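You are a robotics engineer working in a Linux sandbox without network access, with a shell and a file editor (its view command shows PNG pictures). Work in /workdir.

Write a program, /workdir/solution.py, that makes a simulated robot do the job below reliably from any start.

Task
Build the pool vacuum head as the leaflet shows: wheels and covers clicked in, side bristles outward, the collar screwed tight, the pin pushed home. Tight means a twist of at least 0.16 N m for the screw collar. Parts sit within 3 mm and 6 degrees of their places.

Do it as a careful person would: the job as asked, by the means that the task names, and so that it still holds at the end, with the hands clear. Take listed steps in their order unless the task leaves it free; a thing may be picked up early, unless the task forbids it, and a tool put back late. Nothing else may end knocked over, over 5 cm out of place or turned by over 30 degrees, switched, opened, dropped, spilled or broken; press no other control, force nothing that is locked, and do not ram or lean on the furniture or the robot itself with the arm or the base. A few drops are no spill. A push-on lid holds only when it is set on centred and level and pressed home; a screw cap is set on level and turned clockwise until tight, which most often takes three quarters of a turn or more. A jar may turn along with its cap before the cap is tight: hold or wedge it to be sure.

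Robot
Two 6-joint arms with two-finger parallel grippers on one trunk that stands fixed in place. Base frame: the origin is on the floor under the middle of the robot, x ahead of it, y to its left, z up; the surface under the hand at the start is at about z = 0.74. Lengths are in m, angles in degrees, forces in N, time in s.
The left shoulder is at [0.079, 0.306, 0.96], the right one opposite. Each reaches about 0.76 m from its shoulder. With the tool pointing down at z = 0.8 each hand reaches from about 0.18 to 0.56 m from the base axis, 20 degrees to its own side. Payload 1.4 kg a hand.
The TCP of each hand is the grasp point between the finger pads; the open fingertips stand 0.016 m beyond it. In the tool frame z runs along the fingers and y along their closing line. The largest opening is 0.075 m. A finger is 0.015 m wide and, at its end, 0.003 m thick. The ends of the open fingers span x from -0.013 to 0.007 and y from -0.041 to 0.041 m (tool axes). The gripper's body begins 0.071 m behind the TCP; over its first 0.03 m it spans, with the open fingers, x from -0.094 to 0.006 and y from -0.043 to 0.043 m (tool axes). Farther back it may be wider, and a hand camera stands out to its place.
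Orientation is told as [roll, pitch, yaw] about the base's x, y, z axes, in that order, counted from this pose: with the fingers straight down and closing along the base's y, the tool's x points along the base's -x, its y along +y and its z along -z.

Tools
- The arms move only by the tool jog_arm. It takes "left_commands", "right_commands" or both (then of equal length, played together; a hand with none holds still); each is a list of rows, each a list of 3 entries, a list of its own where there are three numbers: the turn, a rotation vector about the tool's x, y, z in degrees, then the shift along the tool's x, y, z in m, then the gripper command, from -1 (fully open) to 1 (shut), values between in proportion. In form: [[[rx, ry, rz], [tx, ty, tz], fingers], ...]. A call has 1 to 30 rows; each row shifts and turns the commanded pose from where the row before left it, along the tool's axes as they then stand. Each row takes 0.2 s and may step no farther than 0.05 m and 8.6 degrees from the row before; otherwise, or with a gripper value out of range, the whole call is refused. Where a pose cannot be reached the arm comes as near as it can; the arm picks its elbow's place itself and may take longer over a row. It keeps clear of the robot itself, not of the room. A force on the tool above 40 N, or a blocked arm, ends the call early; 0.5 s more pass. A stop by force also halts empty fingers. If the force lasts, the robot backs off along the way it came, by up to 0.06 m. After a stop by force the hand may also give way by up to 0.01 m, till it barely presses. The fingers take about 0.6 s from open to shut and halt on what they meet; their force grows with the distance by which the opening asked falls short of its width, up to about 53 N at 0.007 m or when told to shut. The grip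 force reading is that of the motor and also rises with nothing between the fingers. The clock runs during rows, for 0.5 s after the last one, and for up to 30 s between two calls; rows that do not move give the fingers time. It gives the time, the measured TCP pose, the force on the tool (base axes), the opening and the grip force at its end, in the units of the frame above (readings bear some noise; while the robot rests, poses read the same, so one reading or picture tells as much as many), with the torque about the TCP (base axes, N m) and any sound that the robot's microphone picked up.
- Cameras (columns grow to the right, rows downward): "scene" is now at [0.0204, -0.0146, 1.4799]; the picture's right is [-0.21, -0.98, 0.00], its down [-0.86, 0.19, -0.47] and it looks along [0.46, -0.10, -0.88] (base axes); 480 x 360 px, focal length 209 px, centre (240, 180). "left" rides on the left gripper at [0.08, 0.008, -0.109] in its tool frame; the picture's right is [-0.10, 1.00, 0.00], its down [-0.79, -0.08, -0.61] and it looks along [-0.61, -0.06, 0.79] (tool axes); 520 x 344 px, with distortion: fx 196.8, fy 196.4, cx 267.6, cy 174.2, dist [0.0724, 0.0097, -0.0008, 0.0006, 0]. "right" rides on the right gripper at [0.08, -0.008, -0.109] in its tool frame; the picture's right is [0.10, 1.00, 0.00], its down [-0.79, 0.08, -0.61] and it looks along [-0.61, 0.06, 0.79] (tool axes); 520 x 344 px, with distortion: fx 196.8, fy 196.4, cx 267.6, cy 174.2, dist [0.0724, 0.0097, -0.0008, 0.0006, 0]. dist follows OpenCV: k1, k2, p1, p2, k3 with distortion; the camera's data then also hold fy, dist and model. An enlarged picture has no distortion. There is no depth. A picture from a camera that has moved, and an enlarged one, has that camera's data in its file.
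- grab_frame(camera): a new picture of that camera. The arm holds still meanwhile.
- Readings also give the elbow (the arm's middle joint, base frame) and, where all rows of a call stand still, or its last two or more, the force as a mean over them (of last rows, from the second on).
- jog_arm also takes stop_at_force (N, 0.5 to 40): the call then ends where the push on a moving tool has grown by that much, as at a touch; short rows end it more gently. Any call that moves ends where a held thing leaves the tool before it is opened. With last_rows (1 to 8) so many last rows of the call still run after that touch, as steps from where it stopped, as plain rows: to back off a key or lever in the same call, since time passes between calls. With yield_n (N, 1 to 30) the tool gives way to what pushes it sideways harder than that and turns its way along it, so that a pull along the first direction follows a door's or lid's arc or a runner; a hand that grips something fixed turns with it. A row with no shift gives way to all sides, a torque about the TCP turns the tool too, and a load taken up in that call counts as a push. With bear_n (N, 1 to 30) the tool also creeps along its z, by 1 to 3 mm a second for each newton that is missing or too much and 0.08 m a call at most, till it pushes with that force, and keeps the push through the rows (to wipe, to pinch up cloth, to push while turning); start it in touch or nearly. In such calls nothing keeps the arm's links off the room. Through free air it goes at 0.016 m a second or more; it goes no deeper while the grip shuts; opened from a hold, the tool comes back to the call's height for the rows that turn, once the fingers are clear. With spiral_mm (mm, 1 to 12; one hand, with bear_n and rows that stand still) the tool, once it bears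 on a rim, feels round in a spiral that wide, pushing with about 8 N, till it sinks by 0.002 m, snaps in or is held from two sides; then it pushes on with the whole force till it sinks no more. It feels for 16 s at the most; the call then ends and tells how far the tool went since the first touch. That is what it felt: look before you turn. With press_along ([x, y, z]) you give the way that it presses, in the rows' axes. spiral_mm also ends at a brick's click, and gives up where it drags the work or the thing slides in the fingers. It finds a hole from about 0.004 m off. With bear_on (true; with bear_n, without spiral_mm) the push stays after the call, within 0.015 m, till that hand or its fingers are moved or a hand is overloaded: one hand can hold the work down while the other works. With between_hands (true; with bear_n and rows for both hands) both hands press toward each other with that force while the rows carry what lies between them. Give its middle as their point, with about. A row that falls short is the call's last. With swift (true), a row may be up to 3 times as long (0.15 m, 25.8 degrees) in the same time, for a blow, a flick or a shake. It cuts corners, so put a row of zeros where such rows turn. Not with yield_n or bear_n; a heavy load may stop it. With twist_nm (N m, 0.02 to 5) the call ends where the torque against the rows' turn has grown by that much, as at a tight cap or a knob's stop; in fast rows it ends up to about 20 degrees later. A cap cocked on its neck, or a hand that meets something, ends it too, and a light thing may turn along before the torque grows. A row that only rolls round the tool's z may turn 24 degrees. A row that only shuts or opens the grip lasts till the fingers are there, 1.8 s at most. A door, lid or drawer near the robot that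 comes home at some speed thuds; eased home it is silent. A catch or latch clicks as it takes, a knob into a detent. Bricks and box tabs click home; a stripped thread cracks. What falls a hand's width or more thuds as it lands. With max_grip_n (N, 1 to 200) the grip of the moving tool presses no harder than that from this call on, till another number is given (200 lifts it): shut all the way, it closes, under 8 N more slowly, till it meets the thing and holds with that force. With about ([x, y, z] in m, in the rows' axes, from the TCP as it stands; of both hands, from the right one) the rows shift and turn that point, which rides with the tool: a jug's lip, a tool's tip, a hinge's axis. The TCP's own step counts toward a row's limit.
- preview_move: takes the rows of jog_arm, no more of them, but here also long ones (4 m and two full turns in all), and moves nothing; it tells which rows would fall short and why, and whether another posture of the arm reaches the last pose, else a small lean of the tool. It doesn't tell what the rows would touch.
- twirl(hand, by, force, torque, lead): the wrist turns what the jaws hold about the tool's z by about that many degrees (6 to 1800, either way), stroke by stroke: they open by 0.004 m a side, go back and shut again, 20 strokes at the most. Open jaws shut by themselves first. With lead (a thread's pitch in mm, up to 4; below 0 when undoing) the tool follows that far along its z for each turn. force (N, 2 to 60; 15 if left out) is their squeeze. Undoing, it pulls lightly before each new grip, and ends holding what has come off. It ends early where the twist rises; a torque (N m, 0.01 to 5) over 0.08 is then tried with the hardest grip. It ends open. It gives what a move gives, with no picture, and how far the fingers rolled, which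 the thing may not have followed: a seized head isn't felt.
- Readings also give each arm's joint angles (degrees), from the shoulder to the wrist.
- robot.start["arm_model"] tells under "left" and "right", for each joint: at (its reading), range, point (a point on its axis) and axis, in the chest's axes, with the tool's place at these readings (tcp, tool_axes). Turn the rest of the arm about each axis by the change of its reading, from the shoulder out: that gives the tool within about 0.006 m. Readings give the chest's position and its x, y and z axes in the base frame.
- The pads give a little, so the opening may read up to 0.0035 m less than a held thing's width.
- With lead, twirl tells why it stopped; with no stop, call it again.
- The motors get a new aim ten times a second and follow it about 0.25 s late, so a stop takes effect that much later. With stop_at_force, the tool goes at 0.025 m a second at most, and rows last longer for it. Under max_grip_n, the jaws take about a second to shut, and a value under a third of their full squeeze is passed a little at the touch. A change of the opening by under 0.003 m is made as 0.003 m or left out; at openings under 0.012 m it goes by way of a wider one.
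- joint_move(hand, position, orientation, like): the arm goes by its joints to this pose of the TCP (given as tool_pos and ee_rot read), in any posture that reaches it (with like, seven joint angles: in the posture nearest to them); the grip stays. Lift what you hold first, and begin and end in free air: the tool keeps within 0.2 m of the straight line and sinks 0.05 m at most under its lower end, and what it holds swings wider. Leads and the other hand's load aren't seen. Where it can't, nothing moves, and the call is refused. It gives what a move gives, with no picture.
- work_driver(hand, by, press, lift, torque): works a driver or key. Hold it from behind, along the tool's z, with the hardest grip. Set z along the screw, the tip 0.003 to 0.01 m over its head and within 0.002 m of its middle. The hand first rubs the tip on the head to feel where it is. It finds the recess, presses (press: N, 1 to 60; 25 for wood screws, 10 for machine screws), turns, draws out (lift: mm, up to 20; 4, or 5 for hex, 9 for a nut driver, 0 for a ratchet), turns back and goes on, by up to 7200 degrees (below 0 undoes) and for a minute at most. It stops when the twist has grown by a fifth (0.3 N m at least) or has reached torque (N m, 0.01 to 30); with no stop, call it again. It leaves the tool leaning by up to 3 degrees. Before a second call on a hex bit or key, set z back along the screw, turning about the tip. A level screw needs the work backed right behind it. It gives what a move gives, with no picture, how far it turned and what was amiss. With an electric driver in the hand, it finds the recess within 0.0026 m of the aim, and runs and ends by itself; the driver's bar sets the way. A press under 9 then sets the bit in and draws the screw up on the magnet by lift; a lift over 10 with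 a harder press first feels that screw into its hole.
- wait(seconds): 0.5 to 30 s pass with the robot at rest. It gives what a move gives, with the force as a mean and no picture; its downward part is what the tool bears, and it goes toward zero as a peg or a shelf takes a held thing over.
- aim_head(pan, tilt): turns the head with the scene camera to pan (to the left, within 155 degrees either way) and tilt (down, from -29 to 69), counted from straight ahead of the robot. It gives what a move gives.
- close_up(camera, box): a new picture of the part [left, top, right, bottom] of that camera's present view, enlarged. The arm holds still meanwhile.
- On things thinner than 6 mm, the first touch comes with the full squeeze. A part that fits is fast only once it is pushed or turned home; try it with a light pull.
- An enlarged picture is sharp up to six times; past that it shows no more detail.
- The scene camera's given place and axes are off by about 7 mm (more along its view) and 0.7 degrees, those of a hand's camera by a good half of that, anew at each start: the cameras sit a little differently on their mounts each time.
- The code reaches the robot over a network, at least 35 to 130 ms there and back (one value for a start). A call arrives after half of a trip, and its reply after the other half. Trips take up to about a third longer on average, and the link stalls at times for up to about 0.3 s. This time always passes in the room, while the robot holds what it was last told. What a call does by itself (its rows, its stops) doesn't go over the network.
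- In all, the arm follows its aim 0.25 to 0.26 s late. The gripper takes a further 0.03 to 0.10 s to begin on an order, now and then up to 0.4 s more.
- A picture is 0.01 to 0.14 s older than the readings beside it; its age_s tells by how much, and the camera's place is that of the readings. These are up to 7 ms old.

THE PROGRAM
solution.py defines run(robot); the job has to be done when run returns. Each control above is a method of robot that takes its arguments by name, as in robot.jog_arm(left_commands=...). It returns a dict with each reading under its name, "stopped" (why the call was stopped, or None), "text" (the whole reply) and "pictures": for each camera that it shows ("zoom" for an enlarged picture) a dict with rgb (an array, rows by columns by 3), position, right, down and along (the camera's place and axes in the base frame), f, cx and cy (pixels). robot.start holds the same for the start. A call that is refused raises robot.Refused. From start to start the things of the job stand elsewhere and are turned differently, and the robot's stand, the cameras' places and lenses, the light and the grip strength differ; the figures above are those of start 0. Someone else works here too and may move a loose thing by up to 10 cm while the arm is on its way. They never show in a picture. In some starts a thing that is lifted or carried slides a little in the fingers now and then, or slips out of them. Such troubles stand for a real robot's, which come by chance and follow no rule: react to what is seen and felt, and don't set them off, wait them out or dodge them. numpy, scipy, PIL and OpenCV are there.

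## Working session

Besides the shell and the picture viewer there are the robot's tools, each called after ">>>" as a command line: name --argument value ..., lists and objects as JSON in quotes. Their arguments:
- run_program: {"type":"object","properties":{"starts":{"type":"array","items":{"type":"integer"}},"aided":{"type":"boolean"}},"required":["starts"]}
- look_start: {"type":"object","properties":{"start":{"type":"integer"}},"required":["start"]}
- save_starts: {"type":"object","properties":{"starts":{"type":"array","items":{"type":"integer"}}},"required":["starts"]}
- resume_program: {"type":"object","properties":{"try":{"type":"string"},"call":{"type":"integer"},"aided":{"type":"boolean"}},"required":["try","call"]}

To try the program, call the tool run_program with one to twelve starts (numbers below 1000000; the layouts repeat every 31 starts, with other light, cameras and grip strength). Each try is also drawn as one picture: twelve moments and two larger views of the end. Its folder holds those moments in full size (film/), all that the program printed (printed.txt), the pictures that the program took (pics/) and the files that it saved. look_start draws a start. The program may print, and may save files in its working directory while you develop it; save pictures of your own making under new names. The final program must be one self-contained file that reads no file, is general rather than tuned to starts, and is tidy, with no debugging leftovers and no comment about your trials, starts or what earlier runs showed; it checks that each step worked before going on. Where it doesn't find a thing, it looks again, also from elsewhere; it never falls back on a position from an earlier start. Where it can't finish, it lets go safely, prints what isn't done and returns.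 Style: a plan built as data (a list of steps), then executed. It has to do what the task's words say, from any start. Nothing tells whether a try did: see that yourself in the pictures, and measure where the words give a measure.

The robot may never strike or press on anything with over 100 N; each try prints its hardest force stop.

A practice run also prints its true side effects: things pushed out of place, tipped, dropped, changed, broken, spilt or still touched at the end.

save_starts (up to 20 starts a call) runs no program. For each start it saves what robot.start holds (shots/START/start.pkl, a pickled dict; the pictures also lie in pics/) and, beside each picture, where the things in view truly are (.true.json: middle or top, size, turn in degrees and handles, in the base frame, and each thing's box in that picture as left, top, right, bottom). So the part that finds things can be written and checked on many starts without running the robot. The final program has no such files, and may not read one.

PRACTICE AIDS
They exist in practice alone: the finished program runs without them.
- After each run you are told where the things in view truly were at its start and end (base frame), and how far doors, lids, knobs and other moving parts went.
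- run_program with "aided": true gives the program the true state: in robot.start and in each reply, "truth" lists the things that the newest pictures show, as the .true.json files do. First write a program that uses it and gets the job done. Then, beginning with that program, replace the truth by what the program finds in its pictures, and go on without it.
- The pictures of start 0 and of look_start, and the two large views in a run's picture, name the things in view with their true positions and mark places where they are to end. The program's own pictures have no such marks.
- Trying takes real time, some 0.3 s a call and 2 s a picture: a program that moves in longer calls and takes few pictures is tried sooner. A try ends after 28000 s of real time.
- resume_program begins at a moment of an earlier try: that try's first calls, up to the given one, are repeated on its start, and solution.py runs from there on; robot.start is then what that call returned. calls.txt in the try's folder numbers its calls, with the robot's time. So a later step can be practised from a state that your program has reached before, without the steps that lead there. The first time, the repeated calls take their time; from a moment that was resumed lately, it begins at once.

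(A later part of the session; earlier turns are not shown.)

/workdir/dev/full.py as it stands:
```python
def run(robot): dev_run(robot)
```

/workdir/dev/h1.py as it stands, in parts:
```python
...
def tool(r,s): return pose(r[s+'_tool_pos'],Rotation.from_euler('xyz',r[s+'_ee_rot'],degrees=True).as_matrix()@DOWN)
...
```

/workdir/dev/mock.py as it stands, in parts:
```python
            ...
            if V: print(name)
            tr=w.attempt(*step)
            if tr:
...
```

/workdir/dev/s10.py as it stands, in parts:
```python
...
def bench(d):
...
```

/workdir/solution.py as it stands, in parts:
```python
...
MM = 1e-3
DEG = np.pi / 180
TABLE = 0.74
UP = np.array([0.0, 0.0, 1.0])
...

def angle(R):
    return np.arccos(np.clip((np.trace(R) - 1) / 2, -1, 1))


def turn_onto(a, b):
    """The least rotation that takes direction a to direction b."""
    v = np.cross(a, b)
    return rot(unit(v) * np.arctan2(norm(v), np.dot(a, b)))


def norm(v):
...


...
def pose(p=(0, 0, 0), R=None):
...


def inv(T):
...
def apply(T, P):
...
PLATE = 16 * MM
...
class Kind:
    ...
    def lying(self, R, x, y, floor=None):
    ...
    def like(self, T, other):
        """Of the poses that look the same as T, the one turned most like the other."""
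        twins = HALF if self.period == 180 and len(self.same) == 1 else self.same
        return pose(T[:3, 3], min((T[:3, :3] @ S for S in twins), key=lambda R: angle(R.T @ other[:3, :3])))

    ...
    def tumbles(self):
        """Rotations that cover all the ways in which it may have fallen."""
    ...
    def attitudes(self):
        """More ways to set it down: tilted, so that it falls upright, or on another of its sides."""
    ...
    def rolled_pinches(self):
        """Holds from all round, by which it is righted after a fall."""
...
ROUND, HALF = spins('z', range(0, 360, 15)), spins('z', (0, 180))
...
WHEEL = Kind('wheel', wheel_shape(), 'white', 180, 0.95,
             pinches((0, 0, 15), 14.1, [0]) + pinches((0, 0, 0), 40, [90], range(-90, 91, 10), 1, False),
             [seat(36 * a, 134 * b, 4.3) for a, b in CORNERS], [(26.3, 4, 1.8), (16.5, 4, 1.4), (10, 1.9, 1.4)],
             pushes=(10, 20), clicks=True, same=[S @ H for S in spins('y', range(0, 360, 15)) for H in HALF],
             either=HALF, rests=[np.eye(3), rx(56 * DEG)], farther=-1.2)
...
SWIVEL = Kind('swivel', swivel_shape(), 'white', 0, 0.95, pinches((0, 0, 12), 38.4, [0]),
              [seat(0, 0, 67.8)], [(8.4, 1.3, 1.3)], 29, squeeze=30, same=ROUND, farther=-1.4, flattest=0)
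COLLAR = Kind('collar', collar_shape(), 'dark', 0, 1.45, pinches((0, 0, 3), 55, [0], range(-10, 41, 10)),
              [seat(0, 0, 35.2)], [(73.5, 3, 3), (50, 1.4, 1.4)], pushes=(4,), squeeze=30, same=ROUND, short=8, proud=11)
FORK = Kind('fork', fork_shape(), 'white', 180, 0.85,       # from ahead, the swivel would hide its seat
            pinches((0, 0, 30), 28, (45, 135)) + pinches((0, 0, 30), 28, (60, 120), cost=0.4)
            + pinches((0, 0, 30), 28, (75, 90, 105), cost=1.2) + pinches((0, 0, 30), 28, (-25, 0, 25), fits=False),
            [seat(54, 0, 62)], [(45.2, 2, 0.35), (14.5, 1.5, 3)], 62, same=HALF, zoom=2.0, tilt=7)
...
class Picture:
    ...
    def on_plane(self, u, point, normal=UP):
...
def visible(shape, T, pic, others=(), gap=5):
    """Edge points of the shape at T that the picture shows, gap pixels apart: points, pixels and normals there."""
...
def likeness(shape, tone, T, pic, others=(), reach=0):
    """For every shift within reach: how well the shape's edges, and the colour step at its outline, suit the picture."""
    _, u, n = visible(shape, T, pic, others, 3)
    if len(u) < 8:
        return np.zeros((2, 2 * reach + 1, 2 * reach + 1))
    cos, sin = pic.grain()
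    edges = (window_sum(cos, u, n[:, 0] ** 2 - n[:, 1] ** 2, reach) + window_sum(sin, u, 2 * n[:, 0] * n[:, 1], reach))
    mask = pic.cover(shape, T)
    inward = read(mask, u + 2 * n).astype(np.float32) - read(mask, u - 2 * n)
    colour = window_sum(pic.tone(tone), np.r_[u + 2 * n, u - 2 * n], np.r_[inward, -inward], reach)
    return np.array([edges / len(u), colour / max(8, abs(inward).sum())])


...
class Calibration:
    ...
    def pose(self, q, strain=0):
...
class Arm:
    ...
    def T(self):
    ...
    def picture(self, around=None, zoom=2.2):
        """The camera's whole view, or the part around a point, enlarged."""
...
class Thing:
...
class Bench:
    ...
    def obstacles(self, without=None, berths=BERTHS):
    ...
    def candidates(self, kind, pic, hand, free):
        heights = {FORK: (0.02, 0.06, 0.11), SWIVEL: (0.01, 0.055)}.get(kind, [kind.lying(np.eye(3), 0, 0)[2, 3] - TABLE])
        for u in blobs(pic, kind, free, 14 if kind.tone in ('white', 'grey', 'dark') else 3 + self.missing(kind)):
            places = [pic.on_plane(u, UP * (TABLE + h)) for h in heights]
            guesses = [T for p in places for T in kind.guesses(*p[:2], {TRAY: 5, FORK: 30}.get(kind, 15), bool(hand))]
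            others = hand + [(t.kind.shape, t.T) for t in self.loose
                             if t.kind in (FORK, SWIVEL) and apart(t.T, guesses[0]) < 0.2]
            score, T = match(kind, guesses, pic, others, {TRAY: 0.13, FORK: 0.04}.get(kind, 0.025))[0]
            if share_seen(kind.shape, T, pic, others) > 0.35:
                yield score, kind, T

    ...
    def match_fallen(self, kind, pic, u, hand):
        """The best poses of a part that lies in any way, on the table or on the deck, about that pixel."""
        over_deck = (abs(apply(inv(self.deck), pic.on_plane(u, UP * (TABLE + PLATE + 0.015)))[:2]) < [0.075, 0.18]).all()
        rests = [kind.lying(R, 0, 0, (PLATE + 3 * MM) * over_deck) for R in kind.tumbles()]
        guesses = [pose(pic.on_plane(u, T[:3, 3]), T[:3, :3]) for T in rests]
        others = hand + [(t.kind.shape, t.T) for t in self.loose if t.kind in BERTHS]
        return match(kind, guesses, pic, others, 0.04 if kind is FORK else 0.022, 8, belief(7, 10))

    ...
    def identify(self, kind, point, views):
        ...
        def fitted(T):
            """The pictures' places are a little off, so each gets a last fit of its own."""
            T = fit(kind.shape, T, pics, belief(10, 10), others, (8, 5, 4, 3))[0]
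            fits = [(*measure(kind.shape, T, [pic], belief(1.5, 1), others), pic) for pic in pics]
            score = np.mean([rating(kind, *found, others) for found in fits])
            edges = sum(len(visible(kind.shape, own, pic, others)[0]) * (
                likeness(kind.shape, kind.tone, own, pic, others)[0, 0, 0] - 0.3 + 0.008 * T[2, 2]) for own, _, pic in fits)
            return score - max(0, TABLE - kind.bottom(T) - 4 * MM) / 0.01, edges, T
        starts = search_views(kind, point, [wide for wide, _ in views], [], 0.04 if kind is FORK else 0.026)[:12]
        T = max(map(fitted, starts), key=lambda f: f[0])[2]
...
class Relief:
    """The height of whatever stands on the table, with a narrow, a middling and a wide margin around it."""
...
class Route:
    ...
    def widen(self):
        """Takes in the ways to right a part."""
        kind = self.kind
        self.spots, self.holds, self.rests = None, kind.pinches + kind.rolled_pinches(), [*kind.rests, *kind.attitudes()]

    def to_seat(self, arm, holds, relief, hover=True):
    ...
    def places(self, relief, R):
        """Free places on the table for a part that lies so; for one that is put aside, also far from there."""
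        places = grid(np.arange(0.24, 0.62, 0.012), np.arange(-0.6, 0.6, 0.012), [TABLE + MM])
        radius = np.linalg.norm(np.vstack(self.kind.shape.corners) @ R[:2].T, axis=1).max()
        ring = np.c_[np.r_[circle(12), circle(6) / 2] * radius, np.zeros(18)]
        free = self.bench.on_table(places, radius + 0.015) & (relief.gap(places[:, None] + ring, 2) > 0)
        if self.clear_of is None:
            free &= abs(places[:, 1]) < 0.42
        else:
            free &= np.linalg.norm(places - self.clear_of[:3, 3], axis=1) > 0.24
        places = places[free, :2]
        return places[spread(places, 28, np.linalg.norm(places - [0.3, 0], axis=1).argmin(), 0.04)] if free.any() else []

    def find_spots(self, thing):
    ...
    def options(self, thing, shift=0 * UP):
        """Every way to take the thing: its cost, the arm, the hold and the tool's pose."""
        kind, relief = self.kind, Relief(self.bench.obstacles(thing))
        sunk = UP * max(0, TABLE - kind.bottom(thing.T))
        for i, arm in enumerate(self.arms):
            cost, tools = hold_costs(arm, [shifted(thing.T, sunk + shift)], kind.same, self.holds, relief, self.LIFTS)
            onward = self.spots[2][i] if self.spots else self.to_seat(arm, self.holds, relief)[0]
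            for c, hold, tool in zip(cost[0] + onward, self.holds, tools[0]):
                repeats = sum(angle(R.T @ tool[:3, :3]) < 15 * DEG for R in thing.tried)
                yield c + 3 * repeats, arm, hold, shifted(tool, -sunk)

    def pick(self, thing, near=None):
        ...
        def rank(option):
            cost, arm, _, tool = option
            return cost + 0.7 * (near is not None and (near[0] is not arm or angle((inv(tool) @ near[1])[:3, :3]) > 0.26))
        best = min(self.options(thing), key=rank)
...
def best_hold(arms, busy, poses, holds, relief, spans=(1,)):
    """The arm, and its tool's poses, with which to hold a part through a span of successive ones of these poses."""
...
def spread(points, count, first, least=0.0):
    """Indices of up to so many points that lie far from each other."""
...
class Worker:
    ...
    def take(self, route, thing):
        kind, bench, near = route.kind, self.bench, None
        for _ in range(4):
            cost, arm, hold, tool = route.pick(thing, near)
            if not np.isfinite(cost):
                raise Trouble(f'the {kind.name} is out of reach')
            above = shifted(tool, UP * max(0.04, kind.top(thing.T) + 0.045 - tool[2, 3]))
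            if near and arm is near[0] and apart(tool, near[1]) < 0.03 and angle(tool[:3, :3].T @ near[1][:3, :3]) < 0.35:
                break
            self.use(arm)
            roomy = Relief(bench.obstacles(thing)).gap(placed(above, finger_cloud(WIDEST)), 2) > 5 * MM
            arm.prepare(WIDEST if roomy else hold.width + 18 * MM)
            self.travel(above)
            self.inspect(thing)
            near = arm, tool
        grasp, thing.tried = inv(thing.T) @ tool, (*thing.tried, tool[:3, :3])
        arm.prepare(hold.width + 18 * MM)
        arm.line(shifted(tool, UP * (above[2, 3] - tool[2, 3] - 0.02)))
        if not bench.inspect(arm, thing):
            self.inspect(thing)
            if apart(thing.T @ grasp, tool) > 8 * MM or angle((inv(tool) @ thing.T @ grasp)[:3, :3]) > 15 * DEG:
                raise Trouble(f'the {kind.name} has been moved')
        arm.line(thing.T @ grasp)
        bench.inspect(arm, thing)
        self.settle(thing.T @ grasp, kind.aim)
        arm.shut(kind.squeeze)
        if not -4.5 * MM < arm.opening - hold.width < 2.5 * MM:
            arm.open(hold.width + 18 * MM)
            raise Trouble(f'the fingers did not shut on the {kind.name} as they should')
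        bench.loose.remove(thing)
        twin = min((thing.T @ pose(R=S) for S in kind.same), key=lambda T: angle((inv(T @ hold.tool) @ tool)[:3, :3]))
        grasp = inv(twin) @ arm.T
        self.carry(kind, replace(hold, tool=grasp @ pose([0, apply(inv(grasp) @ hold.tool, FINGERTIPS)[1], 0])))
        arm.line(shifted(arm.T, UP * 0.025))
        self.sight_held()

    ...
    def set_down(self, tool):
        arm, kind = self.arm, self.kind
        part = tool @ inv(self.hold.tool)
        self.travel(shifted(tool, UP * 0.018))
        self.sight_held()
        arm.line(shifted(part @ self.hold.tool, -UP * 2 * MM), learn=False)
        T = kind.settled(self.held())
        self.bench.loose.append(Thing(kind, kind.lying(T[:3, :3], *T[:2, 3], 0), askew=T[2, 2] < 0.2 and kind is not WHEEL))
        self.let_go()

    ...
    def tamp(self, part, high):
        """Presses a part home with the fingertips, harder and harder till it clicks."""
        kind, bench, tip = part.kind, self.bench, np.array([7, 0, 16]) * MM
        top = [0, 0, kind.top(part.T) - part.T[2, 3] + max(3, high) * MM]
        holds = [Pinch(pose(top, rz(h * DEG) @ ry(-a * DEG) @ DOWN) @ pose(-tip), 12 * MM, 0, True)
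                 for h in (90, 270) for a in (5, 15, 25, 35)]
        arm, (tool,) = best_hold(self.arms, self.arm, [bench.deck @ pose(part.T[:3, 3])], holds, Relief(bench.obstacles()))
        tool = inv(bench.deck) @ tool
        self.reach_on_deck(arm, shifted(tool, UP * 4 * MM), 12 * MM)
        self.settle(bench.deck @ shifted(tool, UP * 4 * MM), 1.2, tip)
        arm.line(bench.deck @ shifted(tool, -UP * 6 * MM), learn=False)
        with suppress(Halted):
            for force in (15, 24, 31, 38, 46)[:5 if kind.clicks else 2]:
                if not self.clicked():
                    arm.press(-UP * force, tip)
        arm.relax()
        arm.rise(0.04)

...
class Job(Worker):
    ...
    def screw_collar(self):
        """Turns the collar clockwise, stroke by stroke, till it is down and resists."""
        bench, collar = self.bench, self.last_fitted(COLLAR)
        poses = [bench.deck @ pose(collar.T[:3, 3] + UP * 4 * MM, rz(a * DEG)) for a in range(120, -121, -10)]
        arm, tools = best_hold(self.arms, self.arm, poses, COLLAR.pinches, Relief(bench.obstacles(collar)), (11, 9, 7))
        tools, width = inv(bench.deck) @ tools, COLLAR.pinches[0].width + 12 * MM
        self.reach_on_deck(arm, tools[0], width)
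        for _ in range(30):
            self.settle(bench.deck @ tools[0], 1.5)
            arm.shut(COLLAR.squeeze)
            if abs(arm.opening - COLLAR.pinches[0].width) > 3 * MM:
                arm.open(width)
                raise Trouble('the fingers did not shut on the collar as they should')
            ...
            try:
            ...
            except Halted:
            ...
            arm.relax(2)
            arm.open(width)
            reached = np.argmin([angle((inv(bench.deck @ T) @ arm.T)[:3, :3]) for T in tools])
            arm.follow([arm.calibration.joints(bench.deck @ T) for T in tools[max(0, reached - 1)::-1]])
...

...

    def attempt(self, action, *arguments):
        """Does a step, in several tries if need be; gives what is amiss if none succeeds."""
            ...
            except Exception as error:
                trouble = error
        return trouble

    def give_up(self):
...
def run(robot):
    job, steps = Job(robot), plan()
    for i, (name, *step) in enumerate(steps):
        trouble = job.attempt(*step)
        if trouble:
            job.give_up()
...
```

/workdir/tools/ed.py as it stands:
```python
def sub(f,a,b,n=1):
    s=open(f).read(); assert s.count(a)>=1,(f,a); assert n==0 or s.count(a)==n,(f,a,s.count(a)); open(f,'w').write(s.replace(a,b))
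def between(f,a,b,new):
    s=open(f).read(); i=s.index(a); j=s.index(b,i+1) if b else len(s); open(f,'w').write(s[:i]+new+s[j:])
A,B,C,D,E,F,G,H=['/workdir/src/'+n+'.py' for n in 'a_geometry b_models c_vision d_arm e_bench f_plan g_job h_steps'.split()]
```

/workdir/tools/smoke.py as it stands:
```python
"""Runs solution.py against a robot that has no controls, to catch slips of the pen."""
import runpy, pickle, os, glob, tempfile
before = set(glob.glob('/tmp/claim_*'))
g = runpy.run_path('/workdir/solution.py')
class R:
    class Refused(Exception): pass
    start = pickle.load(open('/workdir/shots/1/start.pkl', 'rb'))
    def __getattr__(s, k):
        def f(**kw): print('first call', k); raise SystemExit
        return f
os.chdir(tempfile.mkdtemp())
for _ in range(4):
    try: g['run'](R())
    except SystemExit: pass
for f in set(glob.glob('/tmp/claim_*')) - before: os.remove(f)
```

```bash
cd /workdir/tools; cat > /tmp/e95.py <<'EOF'
from ed import *
sub(B,"pushes=(4,), squeeze=30, same=ROUND, short=8, proud=11)","pushes=(4,), squeeze=30, same=ROUND,\n              short=8, proud=11)")
sub(C,"For every shift within reach: how well the shape's edges, and the colour step at its outline, suit the picture.","For every shift within reach: how well the shape's edges, and the colour at its outline, suit the picture.")
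sub(E,"""        heights = {FORK: (0.02, 0.06, 0.11), SWIVEL: (0.01, 0.055)}.get(kind, [kind.lying(np.eye(3), 0, 0)[2, 3] - TABLE])
""","""        middle = kind.lying(np.eye(3), 0, 0)[2, 3] - TABLE
        heights = {FORK: (0.02, 0.06, 0.11), SWIVEL: (0.01, 0.055)}.get(kind, [middle])
""")
sub(E,"""        over_deck = (abs(apply(inv(self.deck), pic.on_plane(u, UP * (TABLE + PLATE + 0.015)))[:2]) < [0.075, 0.18]).all()
        rests = [kind.lying(R, 0, 0, (PLATE + 3 * MM) * over_deck) for R in kind.tumbles()]
""","""        x, y, _ = apply(inv(self.deck), pic.on_plane(u, UP * (TABLE + PLATE + 0.015)))
        floor = PLATE + 3 * MM if abs(x) < 0.075 and abs(y) < 0.18 else 0
        rests = [kind.lying(R, 0, 0, floor) for R in kind.tumbles()]
""")
sub(E,"""            edges = sum(len(visible(kind.shape, own, pic, others)[0]) * (
                likeness(kind.shape, kind.tone, own, pic, others)[0, 0, 0] - 0.3 + 0.008 * T[2, 2]) for own, _, pic in fits)
""","""            edges = sum(len(visible(kind.shape, own, pic, others)[0])
                        * (likeness(kind.shape, kind.tone, own, pic, others)[0, 0, 0] - 0.3 + 0.008 * T[2, 2])
                        for own, _, pic in fits)
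""")
sub(F,"""        kind = self.kind
        self.spots, self.holds, self.rests = None, kind.pinches + kind.rolled_pinches(), [*kind.rests, *kind.attitudes()]
""","""        self.holds = self.kind.pinches + self.kind.rolled_pinches()
        self.spots, self.rests = None, [*self.kind.rests, *self.kind.attitudes()]
""")
sub(F,"""        places = places[free, :2]
        return places[spread(places, 28, np.linalg.norm(places - [0.3, 0], axis=1).argmin(), 0.04)] if free.any() else []
""","""        if not free.any():
            return []
        places = places[free, :2]
        return places[spread(places, 28, np.linalg.norm(places - [0.3, 0], axis=1).argmin(), 0.04)]
""")
sub(F,"(near[0] is not arm or angle((inv(tool) @ near[1])[:3, :3]) > 0.26))","(near[0] is not arm or turn_between(tool, near[1]) > 15 * DEG))")
sub(A,"def turn_onto(a, b):",'''def turn_between(A, B):
    return angle(A[:3, :3].T @ B[:3, :3])


def turn_onto(a, b):''')
sub(G,"angle(tool[:3, :3].T @ near[1][:3, :3]) < 0.35:","turn_between(tool, near[1]) < 20 * DEG:")
sub(G,"angle((inv(tool) @ thing.T @ grasp)[:3, :3]) > 15 * DEG","turn_between(thing.T @ grasp, tool) > 15 * DEG")
sub(G,"key=lambda T: angle((inv(T @ hold.tool) @ tool)[:3, :3]))","key=lambda T: turn_between(T @ hold.tool, tool))")
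sub(H,"np.argmin([angle((inv(bench.deck @ T) @ arm.T)[:3, :3]) for T in tools])","np.argmin([turn_between(bench.deck @ T, arm.T) for T in tools])")
sub(B,"key=lambda R: angle(R.T @ other[:3, :3])))","key=lambda R: turn_between(R, other)))")
sub(F,"sum(angle(R.T @ tool[:3, :3]) < 15 * DEG for R in thing.tried)","sum(turn_between(R, tool) < 15 * DEG for R in thing.tried)")
sub(A,'''def angle(R):
    return np.arccos(np.clip((np.trace(R) - 1) / 2, -1, 1))


def turn_between(A, B):
    return angle(A[:3, :3].T @ B[:3, :3])
''','''def turn_between(A, B):
    return np.arccos(np.clip((np.sum(A[:3, :3] * B[:3, :3]) - 1) / 2, -1, 1))
''')
sub(G,"""        self.bench.loose.append(Thing(kind, kind.lying(T[:3, :3], *T[:2, 3], 0), askew=T[2, 2] < 0.2 and kind is not WHEEL))
""","""        askew = T[2, 2] < 0.2 and kind is not WHEEL
        self.bench.loose.append(Thing(kind, kind.lying(T[:3, :3], *T[:2, 3], 0), askew))
""")
sub(G,"""        arm, (tool,) = best_hold(self.arms, self.arm, [bench.deck @ pose(part.T[:3, 3])], holds, Relief(bench.obstacles()))
""","""        place = bench.deck @ pose(part.T[:3, 3])
        arm, (tool,) = best_hold(self.arms, self.arm, [place], holds, Relief(bench.obstacles()))
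""")
sub(H,"def attempt(self, action, *arguments):","def attempt(self, name, action, *arguments):")
sub(H,"""                trouble = error
""","""                trouble = error
                print(f'Trying to {name}: {error}.')
""")
sub(H,"""    for i, (name, *step) in enumerate(steps):
        trouble = job.attempt(*step)
""","""    for i, (name, *step) in enumerate(steps):
        trouble = job.attempt(name, *step)
""")
sub('/workdir/dev/hooks.py',"w.attempt(*step)","w.attempt(name, *step)")
sub('/workdir/dev/mock.py',"w.attempt(*step)","w.attempt(name,*step)")
EOF
PYTHONPATH=. python /tmp/e95.py; cd ..; grep -n "angle(" src/*.py dev/hooks.py dev/mock*.py dev/draw.py; grep -n "attempt(" dev/mockd.py; python tools/build.py final; awk 'length>120' solution.py; python tools/smoke.py
```

```text
2621 lines
first call joint_move
first call joint_move
first call joint_move
first call joint_move
```

```bash
cd /workdir/dev; echo 'def angle(R): return turn_between(R,np.eye(3))' >> lib2.py; (OMP_NUM_THREADS=1 timeout 570 python mock.py 29 21 23 25 20 22 31 32 33 34 35 36 37 38 39 > /tmp/m1.txt 2>&1 & OMP_NUM_THREADS=1 timeout 570 python mock.py 24 26 27 28 30 40 41 42 43 44 45 46 47 48 49 50 > /tmp/m2.txt 2>&1; wait); cat /tmp/m1.txt /tmp/m2.txt
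```

```text
29 missing [] 29 calls 558 time 1463 cpu 41 relays wheel wheel weight cover fork-leeway[25, 35, 37] pin pinview[8, -128, 221]
21 missing [] 21 calls 511 time 1329 cpu 42 relays brush ASIDE(468,-538) cover fork-leeway[19, 29, 31] pin pinview[10, -142, 214]
23 missing [] 23 calls 514 time 1330 cpu 37 relays wheel cover fork-leeway[26, 35, 38] pinview[8, -128, 221]
25 missing [] 25 calls 550 time 1412 cpu 34 relays wheel brush brush collar fork-leeway[34, 43, 44] pinview[10, -142, 214]
20 missing [] 20 calls 525 time 1385 cpu 36 relays wheel wheel weight cover fork-leeway[26, 35, 38] pinview[8, -128, 221]
22 missing [] 22 calls 505 time 1307 cpu 29 relays wheel fork-leeway[20, 30, 32] pin pinview[10, -143, 214]
31 missing ['pin'] 31 calls 542 time 1440 cpu 37 relays wheel wheel weight fork-leeway[17, 26, 28] pin pinview[8, -128, 221]
32 missing [] 32 calls 502 time 1310 cpu 25 relays weight fork-leeway[10, 20, 22] pin pinview[8, -129, 221]
33 missing [] 33 calls 528 time 1390 cpu 32 relays wheel cover fork-leeway[29, 39, 41] pin pinview[8, -128, 221]
34 missing ['brush'] 34 calls 520 time 1371 cpu 28 relays weight brush brush fork-leeway[32, 41, 42] pinview[9, -143, 214]
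35 missing [] 35 calls 573 time 1490 cpu 39 relays wheel wheel wheel cover brush brush fork ASIDE(372,-598) fork-leeway[28, 37, 39] pinview[9, -143, 214]
36 missing [] 36 calls 548 time 1423 cpu 31 relays weight brush fork ASIDE(265,107) brush fork-leeway[13, 24, 27] pinview[10, -142, 214]
37 missing [] 37 calls 533 time 1394 cpu 29 relays cover cover brush fork-leeway[35, 42, 44] pin pinview[10, -142, 214]
38 missing [] 38 calls 513 time 1321 cpu 26 relays weight brush fork-leeway[29, 38, 40] pinview[10, -143, 214]
39 missing [] 39 calls 539 time 1399 cpu 34 relays PULL-weight weight cover brush fork-leeway[19, 30, 31] pin pinview[10, -142, 214]
24 missing [] 24 calls 596 time 1536 cpu 63 relays wheel wheel wheel wheel weight weight brush brush fork-leeway[13, 25, 27] pinview[9, -143, 214]
26 missing [] 26 calls 497 time 1283 cpu 32 relays cover fork-leeway[37, 46, 48] pinview[10, -142, 214]
27 missing [] 27 calls 598 time 1551 cpu 48 relays wheel wheel wheel weight cover PULL-cover cover fork-leeway[23, 33, 35] pin pinview[10, -143, 215]
28 missing [] 28 calls 546 time 1441 cpu 35 relays wheel wheel weight cover fork-leeway[24, 34, 36] pinview[8, -129, 220]
30 missing [] 30 calls 551 time 1413 cpu 36 relays wheel wheel wheel weight brush fork-leeway[23, 33, 35] pinview[9, -143, 214]
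40 missing [] 40 calls 507 time 1323 cpu 33 relays brush fork-leeway[37, 46, 48] pin pinview[10, -143, 213]
41 missing [] 41 calls 628 time 1652 cpu 42 relays wheel wheel wheel weight weight weight cover PULL-cover cover brush fork-leeway[20, 30, 32] pin pinview[8, -128, 221]
42 missing ['fork'] 42 calls 499 time 1290 cpu 25 relays weight fork-leeway[29, 39, 41] pinview[10, -143, 214]
43 missing [] 43 calls 536 time 1415 cpu 31 relays wheel weight weight fork-leeway[26, 35, 38] pin pinview[8, -128, 221]
44 missing [] 44 calls 492 time 1284 cpu 26 relays fork-leeway[24, 34, 36] pin pinview[9, -128, 222]
45 missing [] 45 calls 540 time 1402 cpu 33 relays wheel wheel weight weight cover fork-leeway[25, 35, 37] pinview[8, -128, 221]
46 missing [] 46 calls 490 time 1290 cpu 25 relays weight fork-leeway[28, 37, 39] pinview[8, -129, 221]
47 missing [] 47 calls 519 time 1385 cpu 30 relays brush fork fork-leeway[26, 36, 38] PULL-pin pinview[10, -143, 214]
48 missing [] 48 calls 507 time 1323 cpu 32 relays wheel wheel fork-leeway[20, 30, 32] pinview[10, -142, 214]
49 missing [] 49 calls 539 time 1400 cpu 28 relays fork ASIDE(540,-454) brush fork-leeway[36, 44, 46] pin pinview[9, -142, 214]
50 missing [] 50 calls 569 time 1516 cpu 40 relays wheel wheel weight weight fork ASIDE(300,-84) fork-leeway[31, 41, 43] PULL-pin PULL-pin pinview[-28, -140, 214]
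```

```bash
cd /workdir; rm -rf tmp/src_029; cp -r src tmp/src_029; python tools/build.py dev/full.py; python tools/smoke.py; rm -f /tmp/claim_*
```

```text
2751 lines
first call joint_move
first call joint_move
first call joint_move
first call joint_move
```

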